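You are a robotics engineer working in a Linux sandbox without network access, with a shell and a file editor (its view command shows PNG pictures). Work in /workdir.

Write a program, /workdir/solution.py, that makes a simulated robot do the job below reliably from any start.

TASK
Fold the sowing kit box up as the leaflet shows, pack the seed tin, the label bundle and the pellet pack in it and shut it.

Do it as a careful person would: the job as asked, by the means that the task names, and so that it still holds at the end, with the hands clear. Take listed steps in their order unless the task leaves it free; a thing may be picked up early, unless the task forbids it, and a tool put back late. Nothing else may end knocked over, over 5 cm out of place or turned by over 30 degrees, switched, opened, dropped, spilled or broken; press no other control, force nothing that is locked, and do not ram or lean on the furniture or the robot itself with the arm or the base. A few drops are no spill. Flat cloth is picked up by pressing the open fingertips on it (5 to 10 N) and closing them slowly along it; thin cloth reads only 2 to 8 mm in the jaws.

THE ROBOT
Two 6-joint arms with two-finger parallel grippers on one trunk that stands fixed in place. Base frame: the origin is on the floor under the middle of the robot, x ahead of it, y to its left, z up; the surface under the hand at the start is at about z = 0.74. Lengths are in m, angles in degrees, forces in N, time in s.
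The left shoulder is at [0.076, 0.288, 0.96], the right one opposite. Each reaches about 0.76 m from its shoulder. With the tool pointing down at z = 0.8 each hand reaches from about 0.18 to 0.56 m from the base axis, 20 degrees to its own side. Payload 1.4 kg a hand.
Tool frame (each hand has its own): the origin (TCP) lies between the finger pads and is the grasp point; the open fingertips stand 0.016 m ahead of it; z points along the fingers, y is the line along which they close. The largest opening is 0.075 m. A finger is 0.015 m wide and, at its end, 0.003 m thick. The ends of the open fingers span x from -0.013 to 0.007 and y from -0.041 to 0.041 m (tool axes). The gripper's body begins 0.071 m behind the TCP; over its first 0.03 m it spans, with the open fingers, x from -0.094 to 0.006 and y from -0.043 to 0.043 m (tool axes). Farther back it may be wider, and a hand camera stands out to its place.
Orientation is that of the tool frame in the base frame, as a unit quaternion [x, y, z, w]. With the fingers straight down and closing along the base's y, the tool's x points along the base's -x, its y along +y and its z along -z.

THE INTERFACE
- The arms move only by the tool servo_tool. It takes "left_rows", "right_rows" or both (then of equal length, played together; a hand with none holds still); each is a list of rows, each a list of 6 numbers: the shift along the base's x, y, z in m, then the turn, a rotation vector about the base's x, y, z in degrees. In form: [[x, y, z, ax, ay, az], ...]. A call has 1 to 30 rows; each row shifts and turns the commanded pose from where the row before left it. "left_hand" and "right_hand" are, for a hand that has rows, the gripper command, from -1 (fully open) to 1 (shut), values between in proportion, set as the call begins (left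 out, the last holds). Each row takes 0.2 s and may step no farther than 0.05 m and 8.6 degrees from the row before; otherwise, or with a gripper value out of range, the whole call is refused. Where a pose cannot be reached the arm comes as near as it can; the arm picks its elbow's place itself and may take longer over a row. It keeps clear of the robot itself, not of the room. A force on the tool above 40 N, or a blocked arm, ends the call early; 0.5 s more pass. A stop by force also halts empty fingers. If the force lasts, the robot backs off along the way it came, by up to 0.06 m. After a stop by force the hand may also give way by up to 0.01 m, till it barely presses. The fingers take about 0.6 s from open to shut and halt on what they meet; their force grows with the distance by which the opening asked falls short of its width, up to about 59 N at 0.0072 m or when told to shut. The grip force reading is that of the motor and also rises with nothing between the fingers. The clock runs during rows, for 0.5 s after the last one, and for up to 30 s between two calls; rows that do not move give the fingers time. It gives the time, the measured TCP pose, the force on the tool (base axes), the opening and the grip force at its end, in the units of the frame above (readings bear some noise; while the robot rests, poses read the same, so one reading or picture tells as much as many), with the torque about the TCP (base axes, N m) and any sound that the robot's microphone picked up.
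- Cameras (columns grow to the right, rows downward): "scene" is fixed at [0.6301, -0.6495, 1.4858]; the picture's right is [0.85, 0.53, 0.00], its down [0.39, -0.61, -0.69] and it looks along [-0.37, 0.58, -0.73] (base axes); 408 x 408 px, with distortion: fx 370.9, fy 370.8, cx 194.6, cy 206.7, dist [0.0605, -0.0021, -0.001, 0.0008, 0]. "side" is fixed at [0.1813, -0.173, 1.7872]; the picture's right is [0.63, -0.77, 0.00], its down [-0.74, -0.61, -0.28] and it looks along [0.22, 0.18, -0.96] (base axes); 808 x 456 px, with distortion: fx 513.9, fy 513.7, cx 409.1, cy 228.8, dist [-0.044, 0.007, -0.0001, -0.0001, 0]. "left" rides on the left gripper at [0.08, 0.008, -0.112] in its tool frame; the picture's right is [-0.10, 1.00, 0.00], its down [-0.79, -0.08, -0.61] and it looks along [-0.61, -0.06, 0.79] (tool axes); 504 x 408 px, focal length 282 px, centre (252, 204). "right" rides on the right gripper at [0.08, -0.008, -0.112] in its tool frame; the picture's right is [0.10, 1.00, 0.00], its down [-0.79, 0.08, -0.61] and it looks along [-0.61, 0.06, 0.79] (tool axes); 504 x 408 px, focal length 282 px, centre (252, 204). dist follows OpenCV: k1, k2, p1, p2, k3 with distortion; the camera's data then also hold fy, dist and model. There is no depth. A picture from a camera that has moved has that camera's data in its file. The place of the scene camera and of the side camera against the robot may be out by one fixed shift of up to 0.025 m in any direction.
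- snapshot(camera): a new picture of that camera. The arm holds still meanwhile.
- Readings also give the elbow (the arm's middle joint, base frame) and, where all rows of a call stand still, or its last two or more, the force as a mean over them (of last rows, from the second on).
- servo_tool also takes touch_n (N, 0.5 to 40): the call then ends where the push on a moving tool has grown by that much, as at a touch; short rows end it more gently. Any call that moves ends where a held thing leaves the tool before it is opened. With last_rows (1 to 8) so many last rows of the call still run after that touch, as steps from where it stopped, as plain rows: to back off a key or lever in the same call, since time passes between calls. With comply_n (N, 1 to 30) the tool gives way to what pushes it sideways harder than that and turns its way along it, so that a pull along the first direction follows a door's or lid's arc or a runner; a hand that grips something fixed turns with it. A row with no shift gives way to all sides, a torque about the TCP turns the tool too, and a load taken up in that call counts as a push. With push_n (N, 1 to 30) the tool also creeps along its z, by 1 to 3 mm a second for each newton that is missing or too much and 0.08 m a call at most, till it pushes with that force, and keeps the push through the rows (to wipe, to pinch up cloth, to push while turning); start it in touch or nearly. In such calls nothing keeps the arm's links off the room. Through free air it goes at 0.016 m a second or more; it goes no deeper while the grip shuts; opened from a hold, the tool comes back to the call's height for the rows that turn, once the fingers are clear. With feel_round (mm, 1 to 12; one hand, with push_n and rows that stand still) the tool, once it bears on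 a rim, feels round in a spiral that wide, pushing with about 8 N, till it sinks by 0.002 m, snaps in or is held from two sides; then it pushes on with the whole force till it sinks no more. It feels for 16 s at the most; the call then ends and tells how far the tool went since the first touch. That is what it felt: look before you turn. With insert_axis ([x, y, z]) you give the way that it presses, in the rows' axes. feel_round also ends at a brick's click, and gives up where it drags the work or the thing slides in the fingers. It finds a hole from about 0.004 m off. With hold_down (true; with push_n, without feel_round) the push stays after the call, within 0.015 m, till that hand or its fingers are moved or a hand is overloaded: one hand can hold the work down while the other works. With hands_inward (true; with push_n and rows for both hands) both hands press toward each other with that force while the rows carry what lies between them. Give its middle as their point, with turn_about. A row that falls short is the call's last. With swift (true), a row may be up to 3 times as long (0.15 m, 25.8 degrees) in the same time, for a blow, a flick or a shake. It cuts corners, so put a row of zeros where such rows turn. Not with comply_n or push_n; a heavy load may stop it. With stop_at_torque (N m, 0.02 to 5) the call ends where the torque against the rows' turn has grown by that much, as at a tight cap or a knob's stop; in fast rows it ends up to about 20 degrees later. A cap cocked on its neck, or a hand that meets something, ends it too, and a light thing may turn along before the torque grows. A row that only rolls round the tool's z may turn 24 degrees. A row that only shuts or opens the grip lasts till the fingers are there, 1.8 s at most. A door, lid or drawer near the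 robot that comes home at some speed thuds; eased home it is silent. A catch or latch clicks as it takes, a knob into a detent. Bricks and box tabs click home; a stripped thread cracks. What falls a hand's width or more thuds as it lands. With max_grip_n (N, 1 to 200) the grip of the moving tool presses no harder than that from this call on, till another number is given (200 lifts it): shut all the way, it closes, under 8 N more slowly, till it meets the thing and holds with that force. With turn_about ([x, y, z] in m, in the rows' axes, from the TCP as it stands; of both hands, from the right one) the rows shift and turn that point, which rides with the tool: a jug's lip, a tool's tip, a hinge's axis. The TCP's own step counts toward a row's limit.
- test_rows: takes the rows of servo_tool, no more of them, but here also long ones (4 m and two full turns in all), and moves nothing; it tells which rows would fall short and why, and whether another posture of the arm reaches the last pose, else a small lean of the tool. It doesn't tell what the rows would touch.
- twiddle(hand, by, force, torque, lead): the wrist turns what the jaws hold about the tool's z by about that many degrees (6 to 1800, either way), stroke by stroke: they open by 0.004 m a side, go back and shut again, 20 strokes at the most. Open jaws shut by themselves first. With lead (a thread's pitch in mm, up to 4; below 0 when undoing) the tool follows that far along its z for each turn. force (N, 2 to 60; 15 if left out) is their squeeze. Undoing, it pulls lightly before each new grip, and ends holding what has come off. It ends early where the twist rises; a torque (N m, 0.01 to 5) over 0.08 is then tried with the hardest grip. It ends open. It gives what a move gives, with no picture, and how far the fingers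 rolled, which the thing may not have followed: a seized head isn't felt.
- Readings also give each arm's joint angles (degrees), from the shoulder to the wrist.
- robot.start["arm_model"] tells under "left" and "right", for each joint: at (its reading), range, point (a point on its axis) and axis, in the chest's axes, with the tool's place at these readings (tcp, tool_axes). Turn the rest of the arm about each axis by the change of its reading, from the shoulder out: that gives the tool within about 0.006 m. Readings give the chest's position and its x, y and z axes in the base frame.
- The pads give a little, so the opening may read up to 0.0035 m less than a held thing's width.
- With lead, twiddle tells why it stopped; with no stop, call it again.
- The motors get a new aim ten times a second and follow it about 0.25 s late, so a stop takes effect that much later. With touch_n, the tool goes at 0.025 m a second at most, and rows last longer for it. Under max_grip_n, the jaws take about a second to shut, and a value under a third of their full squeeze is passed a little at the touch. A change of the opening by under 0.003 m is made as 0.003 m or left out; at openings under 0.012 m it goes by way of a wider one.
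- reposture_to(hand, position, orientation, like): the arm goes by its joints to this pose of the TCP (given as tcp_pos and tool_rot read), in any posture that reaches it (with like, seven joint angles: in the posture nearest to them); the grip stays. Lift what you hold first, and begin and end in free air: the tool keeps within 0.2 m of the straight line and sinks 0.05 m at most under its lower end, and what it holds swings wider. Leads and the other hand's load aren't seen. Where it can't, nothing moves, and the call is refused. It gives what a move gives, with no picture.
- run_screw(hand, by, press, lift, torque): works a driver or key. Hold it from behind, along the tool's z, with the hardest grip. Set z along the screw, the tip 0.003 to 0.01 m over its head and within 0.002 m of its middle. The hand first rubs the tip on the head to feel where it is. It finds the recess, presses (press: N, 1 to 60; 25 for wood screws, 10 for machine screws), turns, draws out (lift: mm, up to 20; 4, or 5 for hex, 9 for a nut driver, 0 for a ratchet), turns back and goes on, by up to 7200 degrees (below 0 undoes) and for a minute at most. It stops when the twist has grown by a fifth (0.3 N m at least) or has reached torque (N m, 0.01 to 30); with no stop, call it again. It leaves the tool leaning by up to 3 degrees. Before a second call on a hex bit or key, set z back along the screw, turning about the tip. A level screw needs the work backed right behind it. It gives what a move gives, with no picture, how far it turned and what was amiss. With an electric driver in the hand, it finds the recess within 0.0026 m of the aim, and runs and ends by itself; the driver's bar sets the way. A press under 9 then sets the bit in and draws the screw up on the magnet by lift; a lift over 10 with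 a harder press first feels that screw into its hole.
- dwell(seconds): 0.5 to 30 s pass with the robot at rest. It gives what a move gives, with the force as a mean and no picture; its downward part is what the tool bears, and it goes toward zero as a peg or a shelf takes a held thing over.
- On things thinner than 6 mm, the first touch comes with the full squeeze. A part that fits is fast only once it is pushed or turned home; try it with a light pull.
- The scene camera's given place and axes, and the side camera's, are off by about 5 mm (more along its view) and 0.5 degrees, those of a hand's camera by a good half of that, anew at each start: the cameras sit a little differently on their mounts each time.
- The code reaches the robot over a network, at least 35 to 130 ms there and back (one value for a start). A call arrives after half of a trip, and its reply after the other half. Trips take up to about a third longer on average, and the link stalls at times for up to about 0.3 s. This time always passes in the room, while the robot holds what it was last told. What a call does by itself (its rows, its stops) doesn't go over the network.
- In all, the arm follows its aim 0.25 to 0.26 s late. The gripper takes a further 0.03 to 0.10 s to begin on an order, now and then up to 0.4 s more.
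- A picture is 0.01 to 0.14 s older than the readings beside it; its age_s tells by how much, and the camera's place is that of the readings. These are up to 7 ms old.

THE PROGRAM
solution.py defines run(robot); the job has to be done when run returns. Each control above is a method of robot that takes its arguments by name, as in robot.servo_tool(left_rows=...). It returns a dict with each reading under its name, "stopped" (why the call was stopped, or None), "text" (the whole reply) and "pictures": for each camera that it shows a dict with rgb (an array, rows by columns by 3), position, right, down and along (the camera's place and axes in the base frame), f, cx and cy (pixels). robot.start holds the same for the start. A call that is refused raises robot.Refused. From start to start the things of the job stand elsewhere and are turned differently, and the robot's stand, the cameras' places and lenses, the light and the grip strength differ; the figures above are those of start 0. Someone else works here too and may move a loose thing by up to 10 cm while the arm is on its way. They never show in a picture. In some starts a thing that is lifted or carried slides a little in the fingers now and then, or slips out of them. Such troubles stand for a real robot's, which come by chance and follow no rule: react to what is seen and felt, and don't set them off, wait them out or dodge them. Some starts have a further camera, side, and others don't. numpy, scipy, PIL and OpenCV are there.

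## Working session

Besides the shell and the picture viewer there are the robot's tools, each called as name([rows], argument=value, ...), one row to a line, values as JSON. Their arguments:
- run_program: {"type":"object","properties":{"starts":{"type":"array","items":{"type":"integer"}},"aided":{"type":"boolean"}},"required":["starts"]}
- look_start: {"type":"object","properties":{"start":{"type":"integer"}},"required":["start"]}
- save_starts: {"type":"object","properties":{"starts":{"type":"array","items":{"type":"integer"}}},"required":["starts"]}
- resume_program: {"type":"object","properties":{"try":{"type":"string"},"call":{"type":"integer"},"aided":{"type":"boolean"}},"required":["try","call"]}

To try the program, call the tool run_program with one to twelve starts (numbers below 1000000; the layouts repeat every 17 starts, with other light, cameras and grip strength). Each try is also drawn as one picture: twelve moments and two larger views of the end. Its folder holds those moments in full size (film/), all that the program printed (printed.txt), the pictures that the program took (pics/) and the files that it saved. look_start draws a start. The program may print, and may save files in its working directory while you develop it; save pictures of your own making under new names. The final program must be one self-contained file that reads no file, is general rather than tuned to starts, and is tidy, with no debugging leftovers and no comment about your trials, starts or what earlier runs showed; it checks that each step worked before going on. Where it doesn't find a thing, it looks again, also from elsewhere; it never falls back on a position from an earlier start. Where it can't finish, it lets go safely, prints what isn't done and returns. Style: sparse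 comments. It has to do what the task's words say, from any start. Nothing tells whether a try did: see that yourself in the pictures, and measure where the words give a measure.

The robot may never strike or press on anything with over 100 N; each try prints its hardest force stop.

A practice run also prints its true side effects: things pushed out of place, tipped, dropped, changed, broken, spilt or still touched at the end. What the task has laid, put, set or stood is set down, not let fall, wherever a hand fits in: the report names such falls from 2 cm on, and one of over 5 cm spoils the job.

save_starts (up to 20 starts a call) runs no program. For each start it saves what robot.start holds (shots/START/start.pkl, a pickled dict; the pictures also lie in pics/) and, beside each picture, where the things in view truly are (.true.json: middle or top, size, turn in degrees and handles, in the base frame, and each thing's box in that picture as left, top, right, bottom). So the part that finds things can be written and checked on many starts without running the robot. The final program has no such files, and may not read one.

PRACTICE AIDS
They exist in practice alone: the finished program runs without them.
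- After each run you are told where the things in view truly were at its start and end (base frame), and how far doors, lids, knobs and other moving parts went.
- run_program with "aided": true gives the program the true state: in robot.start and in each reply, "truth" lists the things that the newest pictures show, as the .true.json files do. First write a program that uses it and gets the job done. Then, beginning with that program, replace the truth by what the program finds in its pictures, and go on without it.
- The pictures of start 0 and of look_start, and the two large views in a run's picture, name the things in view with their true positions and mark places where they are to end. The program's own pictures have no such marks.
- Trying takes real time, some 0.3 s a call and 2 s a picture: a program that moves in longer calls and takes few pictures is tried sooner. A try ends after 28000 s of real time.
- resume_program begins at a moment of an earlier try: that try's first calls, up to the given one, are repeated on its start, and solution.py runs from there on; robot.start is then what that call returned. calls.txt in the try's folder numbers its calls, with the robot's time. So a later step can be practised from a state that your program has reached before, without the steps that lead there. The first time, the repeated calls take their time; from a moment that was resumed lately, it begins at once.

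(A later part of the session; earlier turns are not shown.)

```bash
cd /workdir && cat src/b_box.py src/c_arms.py; cat ss rl oe mk
```

```text
CARD = 0.003
CREASE = 1.75
LEAFLET_LEAN = 20.0
LEAFLET_HEIGHT = 0.28
LEAFLET_WIDTH = 0.42
SIZES = {'seed tin': (0.053, 0.053, 0.02), 'label bundle': (0.1, 0.02, 0.018), 'pellet pack': (0.07, 0.045, 0.02)}


def mirrored(half):
    return half + [(-x, y) for x, y in half[::-1]]


def blank_panels():
    """Name -> (parent, middle of the crease, outward direction, outline) of the flat blank."""
    panels = {
        'base': (None, (0, 0), (0, 1), mirrored([(81.5, -76.6), (81.5, 76.5)])),
        'front wall': ('base', (0, -76.6), (0, -1), mirrored([(82.5, -124.7), (82.5, -76.6)])),
        'wall top': ('front wall', (0, -124.7), (0, -1), mirrored([(79.5, -131.5), (79.5, -124.7)])),
        'inner wall': ('wall top', (0, -131.5), (0, -1), mirrored([(76.5, -177.8), (79, -131.5)])),
        'back wall': ('base', (0, 76.5), (0, 1), mirrored([(81.5, 76.5), (81.5, 124.3)])),
        'lid': ('back wall', (0, 124.3), (0, 1), mirrored([(77, 124.3), (77, 267.6)])),
        'lid flap': ('lid', (0, 267.6), (0, 1), mirrored([(73, 267.6), (61, 310.1)])),
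    }
    right = {
        'side': ('base', (81.5, 0), (1, 0), [(81.5, -73.3), (130.3, -73.3), (130.3, 73.3), (81.5, 73.3)]),
        'front ear': ('side', (106.8, -73.3), (0, -1),
                      [(85, -133.2), (118, -133.2), (128.5, -115), (128.5, -73.3), (85, -73.3)]),
        'back ear': ('side', (106.8, 73.3), (0, 1), [(85, 73.3), (128.5, 73.3), (128.5, 110), (118, 130), (85, 130)]),
        'lid wing': ('lid', (77, 198), (1, 0), [(77, 132), (86, 134.5), (95, 141), (104, 151), (112, 163),
                                                (117.7, 176), (117.7, 247), (77, 262.5)]),
    }
    for word, s in (('left', -1), ('right', 1)):
        for name, (parent, crease, out, outline) in right.items():
            panels[f'{word} {name}'] = (f'{word} side' if parent == 'side' else parent, (s * crease[0], crease[1]),
                                        (s * out[0], out[1]), [(s * x, y) for x, y in outline[::s]])
    return {name: (parent, vec(*crease, CARD * 500) / 1000, vec(*out, 0), np.array(outline) / 1000)
            for name, (parent, crease, out, outline) in panels.items()}


PANELS = blank_panels()
EXTENTS = {name: (np.r_[panel[3].min(0), 0], np.r_[panel[3].max(0), CARD]) for name, panel in PANELS.items()}


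def slab_gap(points, slabs, far=0.016):
    """The least distance, up to `far`, from each set of points (..., n, 3) to slabs (axes, origin, low and high corner)."""
    flat = points.reshape(-1, 3)
    least = np.full(len(flat), far)
    bounds = [(R @ (low + high) / 2 + t, np.abs(R) @ (high - low) / 2 + far) for R, t, low, high in slabs]
    near = np.flatnonzero(flat[:, 2] < max((middle[2] + half[2] for middle, half in bounds), default=0))
    x, y, z = flat[near].T.copy()
    for (R, t, low, high), (middle, half) in zip(slabs, bounds):
        i = near[(np.abs(x - middle[0]) < half[0]) & (np.abs(y - middle[1]) < half[1]) & (np.abs(z - middle[2]) < half[2])]
        p = (flat[i] - t) @ R
        least[i] = np.minimum(least[i], np.linalg.norm(np.maximum(np.maximum(low - p, p - high), 0), axis=1))
    return least.reshape(points.shape[:-1]).min(-1)


def raised(states):
    """The slabs of all panels that are off the table in any of these states."""
    return list({np.round(slab[0], 2).tobytes() + slab[2].tobytes(): slab for s in states for slab in s.slabs(s.flat())}.values())


class Box:
    """Where the box stands and how far each crease is folded."""

    def __init__(self, x, y, yaw, angles=None):
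        self.x, self.y, self.yaw = x, y, yaw
        self.angles = dict.fromkeys(PANELS, 0.0) if angles is None else dict(angles)
        self.placed = {}

    def but(self, **angles):
        return Box(self.x, self.y, self.yaw, {**self.angles, **{k.replace('_', ' '): v for k, v in angles.items()}})

    def bent(self, angles):
        return Box(self.x, self.y, self.yaw, {**self.angles, **angles})

    @property
    def axes(self):
        return rot(EZ, self.yaw)

    def world(self, p):
        return np.asarray(p, float) @ self.axes.T + (self.x, self.y, TABLE)

    def local(self, p):
        return (np.asarray(p, float) - (self.x, self.y, TABLE)) @ self.axes

    def frames(self):
        """Name -> (R, t) that take points of the flat blank to where that panel has them."""
        frames = self.placed
        for name, (parent, crease, out, _) in PANELS.items():
            if name in frames:
                break
            if parent is None:
                frames[name] = self.axes, vec(self.x, self.y, TABLE)
            else:
                R, t = frames[parent]
                fold = rot((out[1], -out[0], 0), self.angles[name])
                frames[name] = R @ fold, t + R @ (crease - fold @ crease)
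        return frames

    def slabs(self, skip=()):
        return [(R, t, *EXTENTS[name]) for name, (R, t) in self.frames().items() if name not in skip]

    def flat(self):
        """The panels that lie on the table."""
        return [n for n, (R, t) in self.frames().items() if R[2, 2] > 0.97 and (R @ PANELS[n][1] + t)[2] < TABLE + 0.01]

    def corners(self, name):
        R, t = self.frames()[name]
        outline = PANELS[name][3]
        return np.vstack([np.c_[outline, np.full(len(outline), z)] for z in (0, CARD)]) @ R.T + t

    def hinge(self, name):
        """A point on a crease and the axis about which it folds."""
        _, crease, out, _ = PANELS[name]
        R, t = self.frames()[name]
        return R @ crease + t, R @ np.cross(out, EZ)

    def spring(self, name, angle):
        """The moment that holds a crease at an angle, from where it rests now."""
        _, crease, out, outline = PANELS[name]
        edge = outline[np.abs((outline - crease[:2]) @ out[:2]) < 0.001]
        strain = min(angle - self.angles[name], 17.5 + 0.3 * max(angle, 25))
        return CREASE * np.ptp(edge, axis=0).max() * np.radians(strain + 6)


def rest_after(angle):
    return float(np.clip(0.62 * (angle - 18), 0, 95))


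def reach_of(name):
    _, crease, out, outline = PANELS[name]
    return ((outline - crease[:2]) @ out[:2]).max()


def edge_of(name):
    _, crease, out, _ = PANELS[name]
    return crease * (1, 1, 0) + reach_of(name) * out


class Item:
    """One of the things to pack, lying flat."""

    def __init__(self, name, place, yaw):
        self.name, self.place, self.yaw = name, np.asarray(place, float), yaw
        self.size, self.round = vec(*SIZES[name]), name == 'seed tin'

    def slab(self):
        half = self.size * (0.5, 0.5, 0)
        return rot(EZ, self.yaw), self.place, -half, self.size - half

    def outline(self, length=1.0):
        """Points round its foot and its top, in its own frame."""
        angles = np.arange(0, 360, 22.5)
        ring = np.c_[cosd(angles), sind(angles)]
        ring = ring if self.round else np.clip(2 * ring, -1, 1) * (length, 1)
        return np.vstack([np.c_[ring / 2, 0 * angles + z] for z in (0, 1)]) * self.size

    def points(self, length=1.0):
        return self.outline(length) @ rot(EZ, self.yaw).T + self.place


class Leaflet:
    """The leaflet's stand, as a board that leans back from the line between its two front feet."""

    def __init__(self, right, left):
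        self.middle, self.half = (right + left) / 2, np.linalg.norm(left - right) / 2
        along = unit(left - right)
        self.axes = np.c_[np.cross(along, EZ), along, EZ]

    def gap(self, spheres):
        x, y, z = np.moveaxis((spheres[..., :3] - self.middle) @ self.axes, -1, 0)
        out = np.stack([z * sind(LEAFLET_LEAN) - x * cosd(LEAFLET_LEAN), np.abs(y) - self.half, z - LEAFLET_HEIGHT], -1)
        return (np.linalg.norm(np.maximum(out, 0), axis=-1) + np.minimum(out.max(-1), 0) - spheres[..., 3]).min(-1)


class Trouble(Exception):
    pass


class OutOfReach(Trouble):
    pass


class Arms:
    """Both arms, moved along paths of joint readings."""

    def __init__(self, robot):
        self.robot = robot
        self.reading = robot.start
        MEASURED.update(NOMINAL)
        self.aim = {h: self.read(h) for h in HANDS}
        self.adrift = dict.fromkeys(HANDS, 0)
        self.fleeing, self.clicks = False, 0

    def call(self, control, **arguments):
        reply = getattr(self.robot, control)(**arguments)
        self.clicks += str(reply.get('heard')).count('click')
        return reply

    def read(self, hand):
        return vec(*self.reading[hand + '_tcp_pos']), Rot.from_quat(self.reading[hand + '_tool_rot']).as_matrix()

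    def width(self, hand):
        return self.reading[hand + '_width']

    def joints(self, hand):
        return ik(hand, *self.read(hand), NOMINAL)[0]

    def aimed(self, hand):
        return ik(hand, *self.aim[hand], NOMINAL)[0]

    def pose(self, hand):
        return fk(hand, self.joints(hand))

    def point(self, hand, point):
        p, R = self.pose(hand)
        return p + R @ point

    def spheres(self, hand):
        return arm_spheres(hand, self.joints(hand), self.width(hand))

    def force(self, hand, point):
        """The force that the hand puts on what it touches, from how far the joints give."""
        q = self.joints(hand)
        weight = 1 / vec(0.5, 0.5, 0.5, 0.07, 0.07, 0.07)
        torque = STIFFNESS * np.radians(self.aimed(hand) - q)
        return np.linalg.lstsq(jacobian(hand, q, point) * weight[:, None], weight * torque, rcond=None)[0]

    def run(self, paths, widths=None, step=0.03, turn=6.0, carry=False, **options):
        """Plays the paths together. Card that slips from between the fingers is no reason to stop."""
        at = dict(self.aim)
        rows, knots = {h: [] for h in paths}, []
        for i in range(max(len(path) for path in paths.values())):
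            moves = {}
            for h, path in paths.items():
                p, R = fk(h, path[min(i, len(path) - 1)], NOMINAL)
                moves[h] = np.r_[p - at[h][0], rotvec(R @ at[h][1].T)]
                at[h] = p, R
            size = max(max(np.linalg.norm(m[:3]) / step, np.linalg.norm(m[3:]) / turn) for m in moves.values())
            n = max(int(np.ceil(size - 1e-6)), 1)
            knots += [i] * n
            for h, m in moves.items():
                rows[h] += [(m / n).tolist()] * n
        grips = {h + '_hand': float(np.clip(1 - 2 * w / WIDE, -1, 1)) for h, w in (widths or {}).items()}
        for first in range(0, len(knots), 30):
            self.reading = self.call('servo_tool', **{h + '_rows': r[first:first + 30] for h, r in rows.items()}, **grips, **options)
            stop = self.reading['stopped']
            if stop:
                done = knots[first + int((re.findall(r'row (\d+)', stop) or [1])[0]) - 1]
                rest = {h: paths[h][min(done, len(paths[h]) - 1):] if h in paths else [self.aimed(h)] for h in HANDS}
                self.aim, self.adrift = {h: self.read(h) for h in HANDS}, dict.fromkeys(HANDS, 0)
                if carry or 'left the tool' not in stop:
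                    raise Trouble(stop)
                return self.run(rest, widths, step, turn, **options)
            for h in paths:
                short = ''.join(str(v) for k, v in self.reading.items() if k.startswith(h + ' hand out'))
                self.adrift[h] += sum(float(m) + float(d) / 500 for m, d in re.findall(r'by ([\d.]+) m and ([\d.]+) deg', short))
        self.aim = at
        if max(self.adrift[h] for h in paths) > 0.015 and not self.fleeing:
            raise Trouble('an arm fell short of its way')

    def rehome(self, hand, q):
        """Goes to a posture by an absolute order, after which the aim is known exactly again."""
        p, R = fk(hand, q, NOMINAL)
        self.reading = self.call('reposture_to', hand=hand, position=p.tolist(), orientation=Rot.from_matrix(R).as_quat().tolist())
        self.aim[hand], self.adrift[hand] = self.read(hand) if self.reading['stopped'] else (p, R), 0

    def move(self, hand, path, width=None, **options):
        self.run({hand: np.atleast_2d(path)}, None if width is None else {hand: width}, **options)

    def jaws(self, hand, width, force=200, wait=4):
        """Opens or shuts the jaws where the hand is and waits till they rest."""
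        self.move(hand, [self.aimed(hand)] * wait, width, max_grip_n=force)
        for _ in range(5):
            before = self.width(hand)
            self.move(hand, [self.aimed(hand)])
            if abs(self.width(hand) - before) < 0.0007:
                break
        return self.width(hand)

    def settle(self, hand, where, R, point, tolerance=0.0012, lead=0, **options):
        """Brings a point of the tool to a place in free air and returns the aim's lead."""
        for _ in range(5):
            self.move(hand, solve(hand, where + lead, R, point), step=0.015, **options)
            error = where - self.point(hand, point)
            if np.linalg.norm(error * (1, 1, 0.4)) < tolerance:
                break
            lead = lead + 0.6 * error
        return lead


def solve(hand, where, R, point, force=None):
    """Joint angles that put a point of the tool somewhere, and press there with a force."""
    q = ik(hand, where - apply(R, point), R)[0]
    return q if force is None else q + np.degrees(apply(jacobian(hand, q, point), force) / STIFFNESS)


def most_press(hand, q, point):
    """The hardest push down that keeps the aim near enough to the tool for the arm not to count as blocked."""
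    J = jacobian(hand, q, point)
    return 0.085 / np.linalg.norm((J * (J[..., 2] / STIFFNESS)[..., None]).sum(-2), axis=-1)


def pressing(hand, where, R, point, press, push=0):
    q = solve(hand, where, R, point)
    J = jacobian(hand, q, point)
    give = apply(J, push - np.minimum(press, most_press(hand, q, point))[..., None] * EZ) / STIFFNESS
    return q + np.degrees(give) / np.maximum(np.linalg.norm((J * give[..., None]).sum(-2), axis=-1, keepdims=True) / 0.087, 1)
#!/bin/bash
# short logs of the given runs
for r in "$@"; do for d in /workdir/runs/$r*; do echo "=== $(basename $d)"; grep -E '^[^# ]|^  [a-z]|stopped|CRASH|Error|File' $d/out.txt | cut -c1-${W:-190}; done; done
#!/bin/bash
# compact log: the working hand only
for r in "$@"; do for f in runs/${r}*/out.txt; do echo "== $f"; grep -v '^      err' $f | sed -E 's/ L\[[^]]*\] w[0-9]+ f\[[^]]*\] R/ R/; s/right hand out of reach.*/OOR/; s/the (left|right) forearm leant.*/LEANT/' | cut -c1-${W:-130}; done; done
#!/bin/bash
# log (latest, or of run $1) with the err lines joined to their calls
cat $(ls -d /workdir/runs/$1* | tail -1)/out.txt | python3 -c "
import sys,re
out=[]
for l in sys.stdin:
    l=l.rstrip()
    if l.startswith('      err') and out: out[-1]+=' |'+re.sub(r'slid \[-?0 -?0 0\] ','',l[5:]).replace('-0.0','0').replace('.0 ',' ')
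    else: out.append(l)
print('\n'.join(re.sub(r'-0\b(?!\.)','0',l)[:230] for l in out))"
#!/bin/bash
# mk 'python options' [start|-] [run:call ...]
export OMP_NUM_THREADS=1 OPENBLAS_NUM_THREADS=1
cd /workdir; python - "${@:3}" > /tmp/state.py <<'P'
import sys,glob,pickle,zlib
B=[]
for a in sys.argv[1:]:
    run,n=a.split(':'); b=None
    f=open(glob.glob(f'runs/{run}*/states.pkl')[0],'rb')
    try:
        while True:
            d=pickle.load(f)
            if d['n']==int(n): b=d
    except EOFError: pass
    assert b; B.append(b)
print('\nSTATE_BYTES =',repr(zlib.compress(pickle.dumps(B)) if B else None))
P
cat src/*.py /tmp/state.py dev/shim.py > solution.py
if [ -f "$1" ]; then cat "$1" >> solution.py; else echo "$1" >> solution.py; fi
if [ "$2" != "-" ]; then python dev/dry.py ${2:-0}; else python -m py_compile solution.py; fi
```

```bash
cd /workdir && cat dev/shim.py; for s in 0 7 8; do echo "== $s"; grep -E '^(STEP|TROUBLE|REACH|FAILED|CRASH|DONE|STOPPED)' runs/077_start$s/out.txt | cut -c1-60 | tr '\n' ';'; echo; done
```

```text
import pickle, time, zlib
from PIL import Image
np.set_printoptions(precision=4, suppress=True, linewidth=170)
OFF0 = {'left': np.array([-0.6, -0.09, 0.01, -0.27, 2.12, -2.8]), 'right': np.array([0.29, 0.12, 0.14, 0.64, -1.96, -2.59])}
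_f = None
MOCK = globals().get('MOCK', False)
STATES = pickle.loads(zlib.decompress(STATE_BYTES)) if STATE_BYTES else []
STATE = STATES[0] if STATES else None
def say(*a):
    global _f
    if _f is None: _f = open('out.txt', 'w')
    print(*a, file=_f, flush=True)
def fmt(v, n=1): return '[' + ' '.join(f'{x:.{n}f}' for x in v) + ']'
SHORT = {n: ''.join(w[0] for w in n.split()).upper() for n in PANELS}
class Spy:
    def __init__(s, robot):
        s.robot = robot; s.start = robot.start; s.Refused = robot.Refused; s.n = 0; s.truth = {}; s.fresh = {}; s.job = None; s.log = []; s.last = robot.start; s.verbose = True; s.note(robot.start); s.prev = ''
        s.aim = {h: (np.array(s.start[h + '_tcp_pos']), Rot.from_quat(s.start[h + '_tool_rot']).as_matrix()) for h in HANDS}; s.states = {}
        if STATE: s.n = STATE['n']; s.aim = dict(STATE['aim']); s.truth = {**STATE['truth'], **s.truth}
    def keep(s):
        j = s.job
        s.pics = pickle.dumps({h: {k: v for k, v in s.start['pictures'][h].items() if k != 'rgb'} for h in HANDS})
        pickle.dump(dict(n=s.n, aim=dict(s.aim), truth=dict(s.truth), holder=j.holder, held_at=j.held_at, pictures=s.pics, job=plain(j),
                         reading={k: v for k, v in s.last.items() if k not in ('pictures', 'text', 'truth')}), open('states.pkl', 'ab'))
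    def note(s, r):
        t = r.get('truth')
        if t: s.fresh = {x['name'].replace('sowing kit box ', ''): x for x in t}; s.truth.update(s.fresh)
    def box(s):
        b = s.truth['sowing kit box']; c = b['centre']
        A = [(PANELS[k][1][:2], np.array(s.fresh[k]['pivot'][:2]) - c[:2]) for k in ('left side', 'right side', 'back wall', 'front wall') if k in s.fresh]
        y2 = np.degrees(np.arctan2(sum(a[0] * b[1] - a[1] * b[0] for a, b in A), sum(a @ b for a, b in A))) if A else b['yaw']
        return Box(c[0], c[1], b['yaw'] + 0.5 * np.clip(wrap(y2 - b['yaw']), -1, 1), {n: s.truth[n]['now'] if n in s.truth and n != 'base' else 0.0 for n in PANELS})
    def state(s):
        if 'sowing kit box' not in s.truth: return ''
        b = s.box(); t = s.truth['sowing kit box']['tilt']
        return f'box {b.x*1e3:.0f} {b.y*1e3:.0f} {b.yaw:.1f}' + (f' tilt{t}' if t else ''), {SHORT[n]: round(a) for n, a in b.angles.items()}
    def servo_tool(s, **k):
        r = s.robot.servo_tool(**k); s.n += 1; s.note(r); s.last = r
        for h in HANDS:
            if True:
                p, R = s.aim[h]
                for row in k.get(h + '_rows', []): p = p + row[:3]; R = Rot.from_rotvec(row[3:], degrees=True).as_matrix() @ R
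                s.aim[h] = (np.array(r[h + '_tcp_pos']), Rot.from_quat(r[h + '_tool_rot']).as_matrix()) if r['stopped'] else (p, R)
        s.keep()
        odd = [f'{k}: {str(v)[:90]}' for k, v in r.items() if k not in s.start and 'joints allow' not in k and 'mean force' not in k and 'so far' not in k]
        if s.verbose or odd:
            o = f'#{s.n}'; st = s.state()
            for h in HANDS:
                if h + '_rows' in k and s.job:
                    a = s.job.arms; a.reading = r; b = s.box() if st else s.job.box
                    o += f" {h[0].upper()}{fmt(b.local(a.point(h, NOSE)) * 1e3, 0) if b else ''} w{r[h + '_width'] * 1e3:.0f} f{fmt(-np.array(r[h + '_force']) @ (b.axes if b else np.eye(3)), 0)}"
            if st:
                if s.prev:
                    o += ' ' + ' '.join(f'{n}={a}' for n, a in st[1].items() if a != s.prev[1][n]) + (' ' + st[0] if st[0] != s.prev[0] else '')
                s.prev = st
            if any('would meet' in x for x in odd):
                a = s.job.arms; P = {}
                for h in HANDS:
                    p, R = a.aim[h]
                    for row in k.get(h + '_rows', []): p = p + row[:3]; R = Rot.from_rotvec(row[3:], degrees=True).as_matrix() @ R
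                    P[h] = arm_spheres(h, ik(h, p, R, NOMINAL)[0], a.width(h))
                odd.append(f'GAP {sphere_gap(*P.values()):.3f} trunk {min(trunk_gap(x) for x in P.values()):.3f}')
            say(o, *odd)
        return r
    def reposture_to(s, hand, position, orientation):
        r = s.robot.reposture_to(hand=hand, position=position, orientation=orientation); s.n += 1; s.note(r); s.last = r
        s.aim[hand] = np.array(position), Rot.from_quat(orientation).as_matrix(); s.keep()
        say(f'#{s.n} reposture', hand, fmt((np.array(r[hand + '_tcp_pos']) - position) * 1e3), r['stopped']); return r
    def dwell(s, seconds):
        r = s.robot.dwell(seconds=seconds); s.n += 1; s.note(r); s.last = r; s.keep(); say(f'#{s.n} dwell', r.get('heard', '')); return r
    def snapshot(s, camera):
        r = s.robot.snapshot(camera=camera); s.n += 1; s.note(r); s.shot = r; s.keep(); return r
    def photo(s, camera, name):
        r = s.snapshot(camera); Image.fromarray(r['pictures'][camera]['rgb']).save(name + '.png')
        s.log.append((camera, name, {k: v for k, v in {**s.last, **r}.items() if k != 'text'})); pickle.dump(s.log, open('log.pkl', 'wb'))
    def summary(s):
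        st = s.state(); say('==', st[0], ' '.join(f'{n}={a}' for n, a in st[1].items() if a))
OPT = dict(trust=True, until=None, verbose=True, limit=4)
def plain(j):
    e = j.eyes
    return dict(box=(j.box.x, j.box.y, j.box.yaw, dict(j.box.angles)), home=j.home and (j.home.x, j.home.y, j.home.yaw), table=j.table,
                leaflet=(j.leaflet.middle - j.leaflet.half * j.leaflet.axes[:, 1], j.leaflet.middle + j.leaflet.half * j.leaflet.axes[:, 1]),
                items={n: (i.place, i.yaw) for n, i in j.items.items()}, flags=(j.arms.clicks, j.calibrated), righted=set(j.righted),
                eyes=(e.rig, e.known, e.certainty, dict(e.tints), e.mounts), adrift=dict(j.arms.adrift))
def restore(j, d):
    j.box = Box(*d['box']); j.home = d['home'] and Box(*d['home']); j.table = d['table']; j.leaflet = Leaflet(*d['leaflet'])
    j.items = {n: Item(n, *v) for n, v in d['items'].items()}; j.arms.clicks, j.calibrated = d['flags']; j.righted = set(d.get('righted', ()))
    e = j.eyes; j.arms.adrift = dict(d['adrift'])
    if len(d['eyes'][0]) == 24:
        e.tints, e.mounts = d['eyes'][3:]; e.rig = e.known = np.concatenate([np.r_[r[:6], np.zeros(5), r[6:]] for r in d['eyes'][0].reshape(2, 12)])
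    else: e.rig, e.known, e.certainty, e.tints, e.mounts = d['eyes']
    if j.home: MEASURED.update(e.builds())
def record(kind, **k):
    pickle.dump(dict(kind=kind, **k), open('rec.pkl', 'ab'))
class Stop(Exception): pass
class DevJob(Job):
    def __init__(j, robot):
        global STATE
        if STATES and not MOCK: STATE = min(STATES, key=lambda d: abs(d['reading']['t'] - robot.start['t']) + 1e3 * sum(np.linalg.norm(vec(*d['reading'][h + '_tcp_pos']) - robot.start[h + '_tcp_pos']) for h in HANDS))
        j.spy = spy = Spy(robot); spy.verbose = OPT['verbose']; j.shots = []; j.seen = {}
        if STATE and 'left' not in spy.start.get('pictures', {}) or STATE: spy.start = {**spy.start, 'pictures': pickle.loads(STATE['pictures'])}
        Job.__init__(j, spy); spy.job = j
        if MOCK: robot.job = j
        take = j.eyes.take
        def taking(hand):
            v = take(hand); r = spy.shot; p = dict(r['pictures'][hand]); p['rgb'] = cv2.imencode('.png', np.asarray(p['rgb']))[1].tobytes()
            j.shots.append((hand, p, j.arms.width(hand))); j.seen.update(spy.fresh if r.get('truth') else {}); return v
        j.eyes.take = taking
        if STATE: restore(j, STATE['job']); j.arms.aim = dict(STATE['aim']); j.holder = STATE['holder']; j.held_at = STATE['held_at']
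    def noted(j, kind, fn, *a, **extra):
        j.shots, j.seen = [], {}; before = plain(j); t = time.process_time()
        try: return fn(j, *a)
        finally:
            record(kind, n=j.spy.n, doing=j.doing, before=before, after=plain(j), shots=j.shots, truth=dict(j.spy.truth), seen=list(j.seen), **extra)
            b = j.box; o = f'{kind.upper()} #{j.spy.n} t{j.spy.last["t"]:.0f} cpu{time.process_time() - t:.1f} box {b.x*1e3:.0f} {b.y*1e3:.0f} {b.yaw:.1f}'
            if 'sowing kit box' in j.spy.truth:
                T = j.spy.box(); o += f' err {(b.x-T.x)*1e3:.1f} {(b.y-T.y)*1e3:.1f} {wrap(b.yaw-T.yaw):.1f}'
                o += ' ' + ' '.join(f"{SHORT[n]}={T.angles[n]:.0f}" + ('' if n in j.seen else '?') + (f'({b.angles[n]-T.angles[n]:+.0f})' if abs(b.angles[n]-T.angles[n]) > 1.5 else '') for n in PANELS if max(abs(T.angles[n]), abs(b.angles[n])) > 1.5)
                for n, i in j.items.items():
                    if n in j.seen and (kind != 'look' or np.linalg.norm(i.place[:2] - j.seen[n]['centre'][:2]) > 0.006): o += f" {n[-6:]}{fmt((i.place[:2] - j.seen[n]['centre'][:2]) * 1e3, 0)}" + ('' if i.round else f"{wrap(i.yaw - j.seen[n]['yaw'], 180):.0f}")
                if OPT['trust'] and kind == 'look' and not MOCK: j.box = (T if np.hypot(b.x - T.x, b.y - T.y) > 0.007 or abs(wrap(b.yaw - T.yaw)) > 2 else b).bent({n: T.angles[n] if n in j.seen else b.angles[n] for n in PANELS})
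            else: o += ' ' + ' '.join(f'{SHORT[n]}={a:.0f}' for n, a in b.angles.items() if abs(a) > 1.5)
            say(o, *[f'MISSING {n}' for n in SIZES if n not in j.items]); j.spy.keep()
    def survey(j):
        if STATE: return
        j.noted('survey', Job.survey); d = plain(j)
        xs = np.arange(0.1, 0.45, 0.002); ys = np.arange(-0.7, 0, 0.002)
        say('  leaflet', *[fmt(p[:2], 3) for p in d['leaflet']], 'near', round(xs[np.argmax(j.on_table(np.c_[xs, 0 * xs]) > 0)], 3), 'right', round(ys[np.argmax(j.on_table(np.c_[0 * ys + 0.42, ys]) > 0)], 3), 'home', fmt(d['home'], 3), 'rig', *[fmt(r[:9]) for r in j.eyes.rig.reshape(2, -1)])
    def calibrate(j):
        j.noted('calibrate', Job.calibrate); say('  rig', *[fmt(r) for r in j.eyes.rig.reshape(2, -1)])
    def look(j, changed=(), loose=()): j.noted('look', Job.look, changed, loose, changed=list(changed), loose=list(loose))
    def look_again(j, hand, item): return j.noted('hover', Job.look_again, hand, item, name=item.name)
    def search(j, name): j.noted('search', Job.search, name, name=name)
    def steps(j):
        for step in Job.steps(j):
            if OPT['until'] and re.search(OPT['until'], step[0]) or j.tries[step[0]] >= OPT['limit'] and 'slide' not in step[0]: raise Stop
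            yield step
def run(robot):
    job = DevJob(robot)
    try: job.work(); say('DONE')
    except Stop: say('STOPPED')
    except Trouble as trouble:
        say('FAILED', job.doing, trouble); job.recover()
    except Exception:
        import traceback; say('CRASH', traceback.format_exc())
        if MOCK: raise
== 0
STEP put the label bundle aside 1;STEP slide the box within reach 1;STEP slide the box within reach 2;STEP measure the blank 1;STEP lift the left side 1;STEP lift the right side 1;STEP fold the left side up 1;STEP fold the right side up 1;STEP lift the inner wall 1;STEP turn the left front ear in 1;STEP turn the right front ear in 1;STEP turn the left back ear in 1;STEP turn the right back ear in 1;STEP fold the front wall up 1;STEP push the left side upright 1;STEP push the right side upright 1;STEP roll the front wall over the ears 1;STEP lift the left lid wing 1;STEP lift the right lid wing 1;STEP lift the lid flap 1;STEP fold the left lid wing in 1;STEP slide the box within reach 3;STEP fold the left lid wing in 2;STEP fold the right lid wing in 1;STEP fold the lid flap in 1;STEP lift the lid 1;STEP fold the back wall up 1;STEP fold the back wall up 2;STEP fold the back wall up 3;STEP pack the seed tin 1;STEP pack the label bundle 1;STEP pack the pellet pack 1;TROUBLE the pellet pack is not in the jaws;STEP pack the pellet pack 2;STEP shut the lid 1;STEP shut the lid 2;DONE;
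== 7
STEP put the seed tin aside 1;STEP put the pellet pack aside 1;STEP slide the box within reach 1;STEP slide the box within reach 2;STEP slide the box within reach 3;STEP slide the box within reach 4;STEP measure the blank 1;STEP lift the left side 1;STEP lift the right side 1;STEP fold the left side up 1;STEP fold the right side up 1;STEP lift the inner wall 1;STEP turn the left front ear in 1;STEP turn the right front ear in 1;STEP turn the left back ear in 1;STEP turn the right back ear in 1;STEP fold the front wall up 1;STEP push the left side upright 1;STEP push the right side upright 1;STEP roll the front wall over the ears 1;STEP lift the left lid wing 1;STEP lift the right lid wing 1;STEP lift the right lid wing 2;STEP lift the right lid wing 3;STEP lift the lid flap 1;STEP fold the left lid wing in 1;STEP fold the right lid wing in 1;TROUBLE an arm fell short of its way;STEP fold the right lid wing in 2;TROUBLE an arm fell short of its way;STEP fold the right lid wing in 3;STEP fold the lid flap in 1;STEP lift the lid 1;STEP fold the back wall up 1;TROUBLE stopped in row 2 (left hand): the force on the tool ;STEP fold the back wall up 2;STEP fold the back wall up 3;STOPPED;
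== 8
STEP find the pellet pack 1;STEP put the seed tin aside 1;STEP put the label bundle aside 1;STEP put the pellet pack aside 1;STEP slide the box within reach 1;STEP slide the box within reach 2;STEP slide the box within reach 3;STEP measure the blank 1;STEP lift the left side 1;STEP lift the right side 1;STEP fold the left side up 1;STEP fold the right side up 1;STEP lift the inner wall 1;STEP turn the left front ear in 1;STEP turn the right front ear in 1;STEP turn the left back ear in 1;STEP turn the right back ear in 1;STEP fold the front wall up 1;STEP push the left side upright 1;STEP push the right side upright 1;STEP roll the front wall over the ears 1;STEP lift the left lid wing 1;STEP lift the right lid wing 1;STEP lift the lid flap 1;STEP fold the left lid wing in 1;STEP fold the right lid wing in 1;STEP fold the lid flap in 1;STEP lift the lid 1;STEP fold the back wall up 1;STEP fold the back wall up 2;STEP pack the seed tin 1;STEP pack the label bundle 1;STEP pack the pellet pack 1;REACH no place in the box for the pellet pack;FAILED pack the pellet pack no way to slide the box;
```

```bash
cd /workdir && cat src/h_items.py; ls runs/077_start0 runs/077_start0/film
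```

```text
    def grasps(self, item):
        """Ways to take a thing across its width: the tool's axes in its frame and the tool's point at its middle."""
        turn, lean, flip = grid(range(0, 180, 20) if item.round else [0], (0, 15, -15, 30, -30, 40, -40, 48, -48), (1, -1))
        R = vec(*[rot(EZ, t) @ astride(EY, 0, a, f) for t, a, f in zip(turn, lean, flip)])
        depth = (0.008 - 0.0055 * np.abs(sind(lean))) / cosd(lean)
        return R, np.c_[0 * lean - 0.001, 0 * lean, TIP - depth], np.abs(lean)

    def plan_carry(self, item, goals):
        """The best hand, grasp and goal. Goals are (cost, place, yaw)."""
        costs, places, yaws = map(np.array, zip(*goals))
        R, points, leans = self.grasps(item)
        slabs, best, result = raised([self.box]), -np.inf, None

        def merits(hand, q, margin, width):
            return worth(np.minimum(margin - 3, self.rooms(hand, q, width, slabs)))

        for hand in HANDS:
            axes = rot(EZ, item.yaw) @ R
            start = merits(hand, *ik(hand, item.place + GRASP - apply(axes, points), axes), min(item.size[1] + 0.03, WIDE)) - 0.2 * leans
            for i in np.argsort(-start)[:24]:
                if start[i] + 20 - costs.min() <= best:
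                    break
                turns = wrap(yaws - item.yaw)
                axes = rot(EZ, yaws) @ R[i]
                q, margin = ik(hand, places + GRASP - axes @ points[i], axes)
                k = np.argsort(np.where(margin > 6, costs + 0.02 * np.abs(turns), np.inf))[:80]
                total = start[i] + merits(hand, q[k], margin[k], item.size[1] + 0.012) - costs[k] - 0.02 * np.abs(turns[k])
                if total.max() > best:
                    best, n = total.max(), k[np.argmax(total)]
                    result = hand, R[i], points[i], Item(item.name, places[n], yaws[n])
        return result

    def carry_path(self, hand, item, goal, R, point):
        """The lowest way from where a thing lies to above its goal."""
        heights, slabs = vec(0.012, 0.036, 0.064, 0.09, 0.13, 0.19), raised([self.box])
        things = slabs + [other.slab() for name, other in self.items.items() if name != item.name]
        across = unit(np.cross(goal.place - item.place, EZ) + 1e-6)
        vias = [(item.place + goal.place) / 2 + d * across for d in (0, -0.07, 0.07, -0.14, 0.14)]
        vias += [self.box.world(vec(x, y, 0)) for x, y in ((-0.14, 0), (0.14, 0), (0, -0.14), (-0.15, 0.08), (0.15, 0.08))]
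        best, result, turn = np.inf, None, wrap(goal.yaw - item.yaw)
        for via, turn in itertools.product(vias, (turn, turn - 360 * np.sign(turn))[:1 + (abs(turn) > 90)]):
            knots = [item.place, via, goal.place]
            way = np.vstack([np.linspace(a, b, int(np.linalg.norm(b - a) / 0.012) + 8) for a, b in zip(knots, knots[1:])])
            frames = rot(EZ, item.yaw + turn * np.minimum(np.linspace(0, 1.3, len(way)), 1))[:, None]
            places = way[:, None] * (1, 1, 0) + (TABLE + heights[:, None]) * EZ
            q, margin = ik(hand, places + GRASP - frames @ R @ point, frames @ R)
            load = places[..., None, :] + item.outline() @ np.swapaxes(frames, -1, -2)
            free = (margin > 2) & (self.rooms(hand, q, item.size[1], slabs) > 0) & (slab_gap(load, things) > 0.011)
            free &= self.leaflet.gap(np.concatenate([load, 0 * load[..., :1]], -1)) > 0.01
            level = np.maximum.accumulate(np.r_[free.argmax(1)[1:], free[-1].argmax()])
            cost = (heights[level] + 0.02).sum() * np.linalg.norm(np.diff(way, axis=0), axis=1).mean()
            if free[np.arange(len(way)), level].all() and cost < best:
                best, result = cost, q[np.arange(len(way)), level]
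        if result is None:
            raise OutOfReach(f'no way to carry the {item.name}')
        return result

    def carry(self, name, goals):
        arms, item = self.arms, self.items[name]
        self.taken = name
        plan = self.plan_carry(item, goals)
        if plan is None:
            return self.pull(item)
        hand, R, point, goal = plan
        say('carry', name, hand, fmt(-(rot(EZ, item.yaw) @ R)[:, 2], 2), 'to', fmt(goal.place * 1e3, 0), round(goal.yaw))
        self.carry_path(hand, item, goal, R, point)
        self.park(OTHER[hand])
        axes, width = rot(EZ, item.yaw) @ R, item.size[1]
        self.travel(hand, moved(hand, solve(hand, item.place + GRASP, axes, point), 0.08 * EZ), min(width + 0.035, WIDE))
        item = self.look_again(hand, item)
        axes, path = rot(EZ, item.yaw) @ R, self.carry_path(hand, item, goal, R, point)
        lead = arms.settle(hand, item.place + GRASP + 0.025 * EZ, axes, point, 0.002)
        arms.move(hand, solve(hand, item.place + GRASP + lead, axes, point), step=0.01)
        lead = arms.settle(hand, item.place + GRASP, axes, point, 0.002, lead)
        held = arms.jaws(hand, 0, GRIP)
        say('  held', round(held * 1e3, 1))
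        if abs(held - width) > 0.007:
            raise Trouble(f'the {name} is not in the jaws')
        axes = rot(EZ, goal.yaw) @ R
        arms.move(hand, path, step=0.025, carry=True)
        above = np.r_[goal.place[:2], fk(hand, path[-1])[0][2] + (axes @ point)[2]]
        lead = arms.settle(hand, above, axes, point, 0.002, carry=True)
        arms.move(hand, solve(hand, goal.place + GRASP + lead + 0.008 * EZ, axes, point), step=0.012, carry=True)
        lead = arms.settle(hand, goal.place + GRASP + 0.005 * EZ, axes, point, 0.002, lead, carry=True)
        arms.move(hand, solve(hand, goal.place + GRASP + lead, axes, point, -2 * EZ), step=0.005)
        self.items[name] = goal
        arms.jaws(hand, held + 0.012)
        here = solve(hand, arms.point(hand, point), axes, point)
        arms.move(hand, [moved(hand, here, h * EZ) for h in (0.02, 0.05, 0.08)], step=0.02)

    def look_again(self, hand, item):
        """Makes sure, from just above it, that a thing still lies where it was seen."""
        self.arms.move(hand, [self.arms.aimed(hand)])
        self.note_items([self.eyes.take(hand)], [item.name])
        seen = self.items.get(item.name)
        if seen is None:
            raise Trouble(f'the {item.name} is gone')
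        seen.yaw = item.yaw + (0 if item.round else wrap(seen.yaw - item.yaw, 180))
        if np.linalg.norm(seen.place - item.place) > 0.025 or abs(seen.yaw - item.yaw) > 15:
            raise Trouble(f'the {item.name} has moved')
        return seen

    def pull(self, item):
        """Draws a thing that cannot be grasped where it lies toward a hand, under a fingertip."""
        arms, options = self.arms, []
        swing, tilt, spin = grid((-20, 0, 20), (0, 20, 35, 45, 52, 58, 63), range(0, 360, 30))
        for hand, along, bearing in itertools.product(HANDS, (0, -0.25, 0.25), (0, -30, 30, -60, 60)):
            place = Item(item.name, item.place, item.yaw).place + item.size[2] * EZ + along * item.size[0] * rot(EZ, item.yaw)[:, 0]
            toward = np.degrees(np.arctan2(*(shoulder(hand) - place)[1::-1]))
            way = np.linspace(0, 0.1, 4)[:, None] * rot(EZ, toward + bearing)[:, 0]
            others = [other.slab() for other in self.items.values() if other.name != item.name] + self.box.slabs()
            if slab_gap((item.points() + way[1:, None]).reshape(-1, 3), others) > 0.005:
                R = leaning(toward + swing, tilt, spin)
                q, margin = ik(hand, (place + way)[:, None] - R @ NOSE, R)
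                keywords = dict(width=0, slabs=raised([self.box]), other=arm_spheres(OTHER[hand], PARK[OTHER[hand]], WIDE))
                options += [(0.1 * (tilt[i] + abs(bearing)) + 20 * abs(along), hand, q[:, i], margin[:, i].min(), keywords,
                             (hand, R[i], place, way[-1])) for i in range(len(R))]
        hand, R, place, way = self.choose(options, 'the ' + item.name)
        say('pull', item.name, hand, fmt(-R[:, 2], 2), fmt(place * 1e3, 0), fmt(way * 1e3, 0))
        point = vec(low_corner(R), 0, TIP)
        self.park(OTHER[hand])
        self.travel(hand, moved(hand, solve(hand, place, R, point), 0.05 * EZ), 0)
        lead = arms.settle(hand, place + 0.008 * EZ, R, point, 0.003)
        arms.move(hand, [solve(hand, place + lead + t * way, R, point, -3 * EZ) for t in np.linspace(0, 1, 6)], step=0.01)
        arms.move(hand, [solve(hand, place + way + h * EZ, R, point) for h in (0.01, 0.06)], step=0.02)
        self.items[item.name] = Item(item.name, item.place + way, item.yaw)

    def workspace(self):
        """Points that the blank covers on its way home, with those that the fingers need round it there."""
        box, home = self.box, self.home
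        way = vec(home.x - box.x, home.y - box.y, wrap(home.yaw - box.yaw))
        card = np.vstack([MARKS[name][0][::3] for name in PANELS] + [MARKS[name][2] for name in PANELS])
        around = grid(np.arange(-0.14, 0.15, 0.02), np.arange(-0.19, 0.34, 0.02), [0]).T
        return np.vstack([Box(*(vec(box.x, box.y, box.yaw) + t * way)).world(card) for t in np.linspace(0, 1, 8)] + [home.world(around)])

    def on_table(self, points):
        """How far inside the table's edge each point lies."""
        return -(points[..., :2] @ self.table[:, :2].T + self.table[:, 2]).max(-1)

    def in_the_way(self, item):
        return cdist(item.points()[:, :2], self.workspace()[:, :2]).min() < 0.012

    def put_aside(self, name):
        item, workspace, goals = self.items[name], self.workspace()[:, :2], []
        others = np.vstack([other.points()[:, :2] for other in self.items.values() if other.name != name] + [[[0, 0]]])
        for x, y, yaw in grid(np.arange(0.24, 0.62, 0.02), np.arange(-0.5, 0.51, 0.02), (0, 90)[:2 - item.round]).T:
            there = Item(name, (x, y, TABLE), yaw)
            points = there.points()[:16]
            if self.on_table(points).min() > 0.015 and cdist(points[:, :2], others).min() > 0.04:
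                room = cdist(points[:, :2], workspace).min()
                reach = min(np.linalg.norm((there.place - shoulder(h))[:2]) for h in HANDS)
                if room > 0.022:
                    cost = 15 * np.linalg.norm(there.place - item.place) + 150 * (max(0.04 - room, 0) + max(reach - 0.46, 0))
                    cost += 25 * np.linalg.norm(there.place - self.home.world(vec(0, 0, 0)))
                    goals += [(cost, there.place, yaw + a) for a in (range(0, 360, 45) if item.round else (0, 180))]
        if not goals:
            raise OutOfReach(f'no place to put the {name} aside')
        self.carry(name, goals)

    def packed(self, name):
        return name in self.items and (np.abs(self.box.local(self.items[name].place)[:2]) < 0.072).all()

    def pack(self, name):
        item, (x, y, yaw), goals = self.items[name], PLACES[name], []
        inside = [other.slab() for other in self.items.values() if other.name != name]
        for dx, dy, turn in grid((0, -0.03, 0.03, -0.06, 0.06), (0, -0.03, 0.03, -0.06), range(0, 360, 30 if item.round else 90)).T:
            there = Item(name, self.box.world(vec(x + dx, y + dy, CARD)), self.box.yaw + yaw + turn)
            if (np.abs(self.box.local(there.points())[:, :2]) < (0.07, 0.064)).all() and slab_gap(there.points(), inside) > 0.002:
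                goals.append((500 * np.hypot(dx, dy) + 30 * (not item.round and turn % 180 > 0), there.place, there.yaw))
        if not goals:
            raise OutOfReach(f'no place in the box for the {name}')
        self.carry(name, goals)
runs/077_start0:
calls.txt
film
film.png
out.txt
pics
printed.txt
rec.pkl
solution.py
states.pkl

runs/077_start0/film:
00_0s.png
01_64s.png
02_103s.png
03_168s.png
04_277s.png
05_382s.png
06_584s.png
07_762s.png
08_939s.png
09_1159s.png
10_1362s.png
11_1614s.png
```

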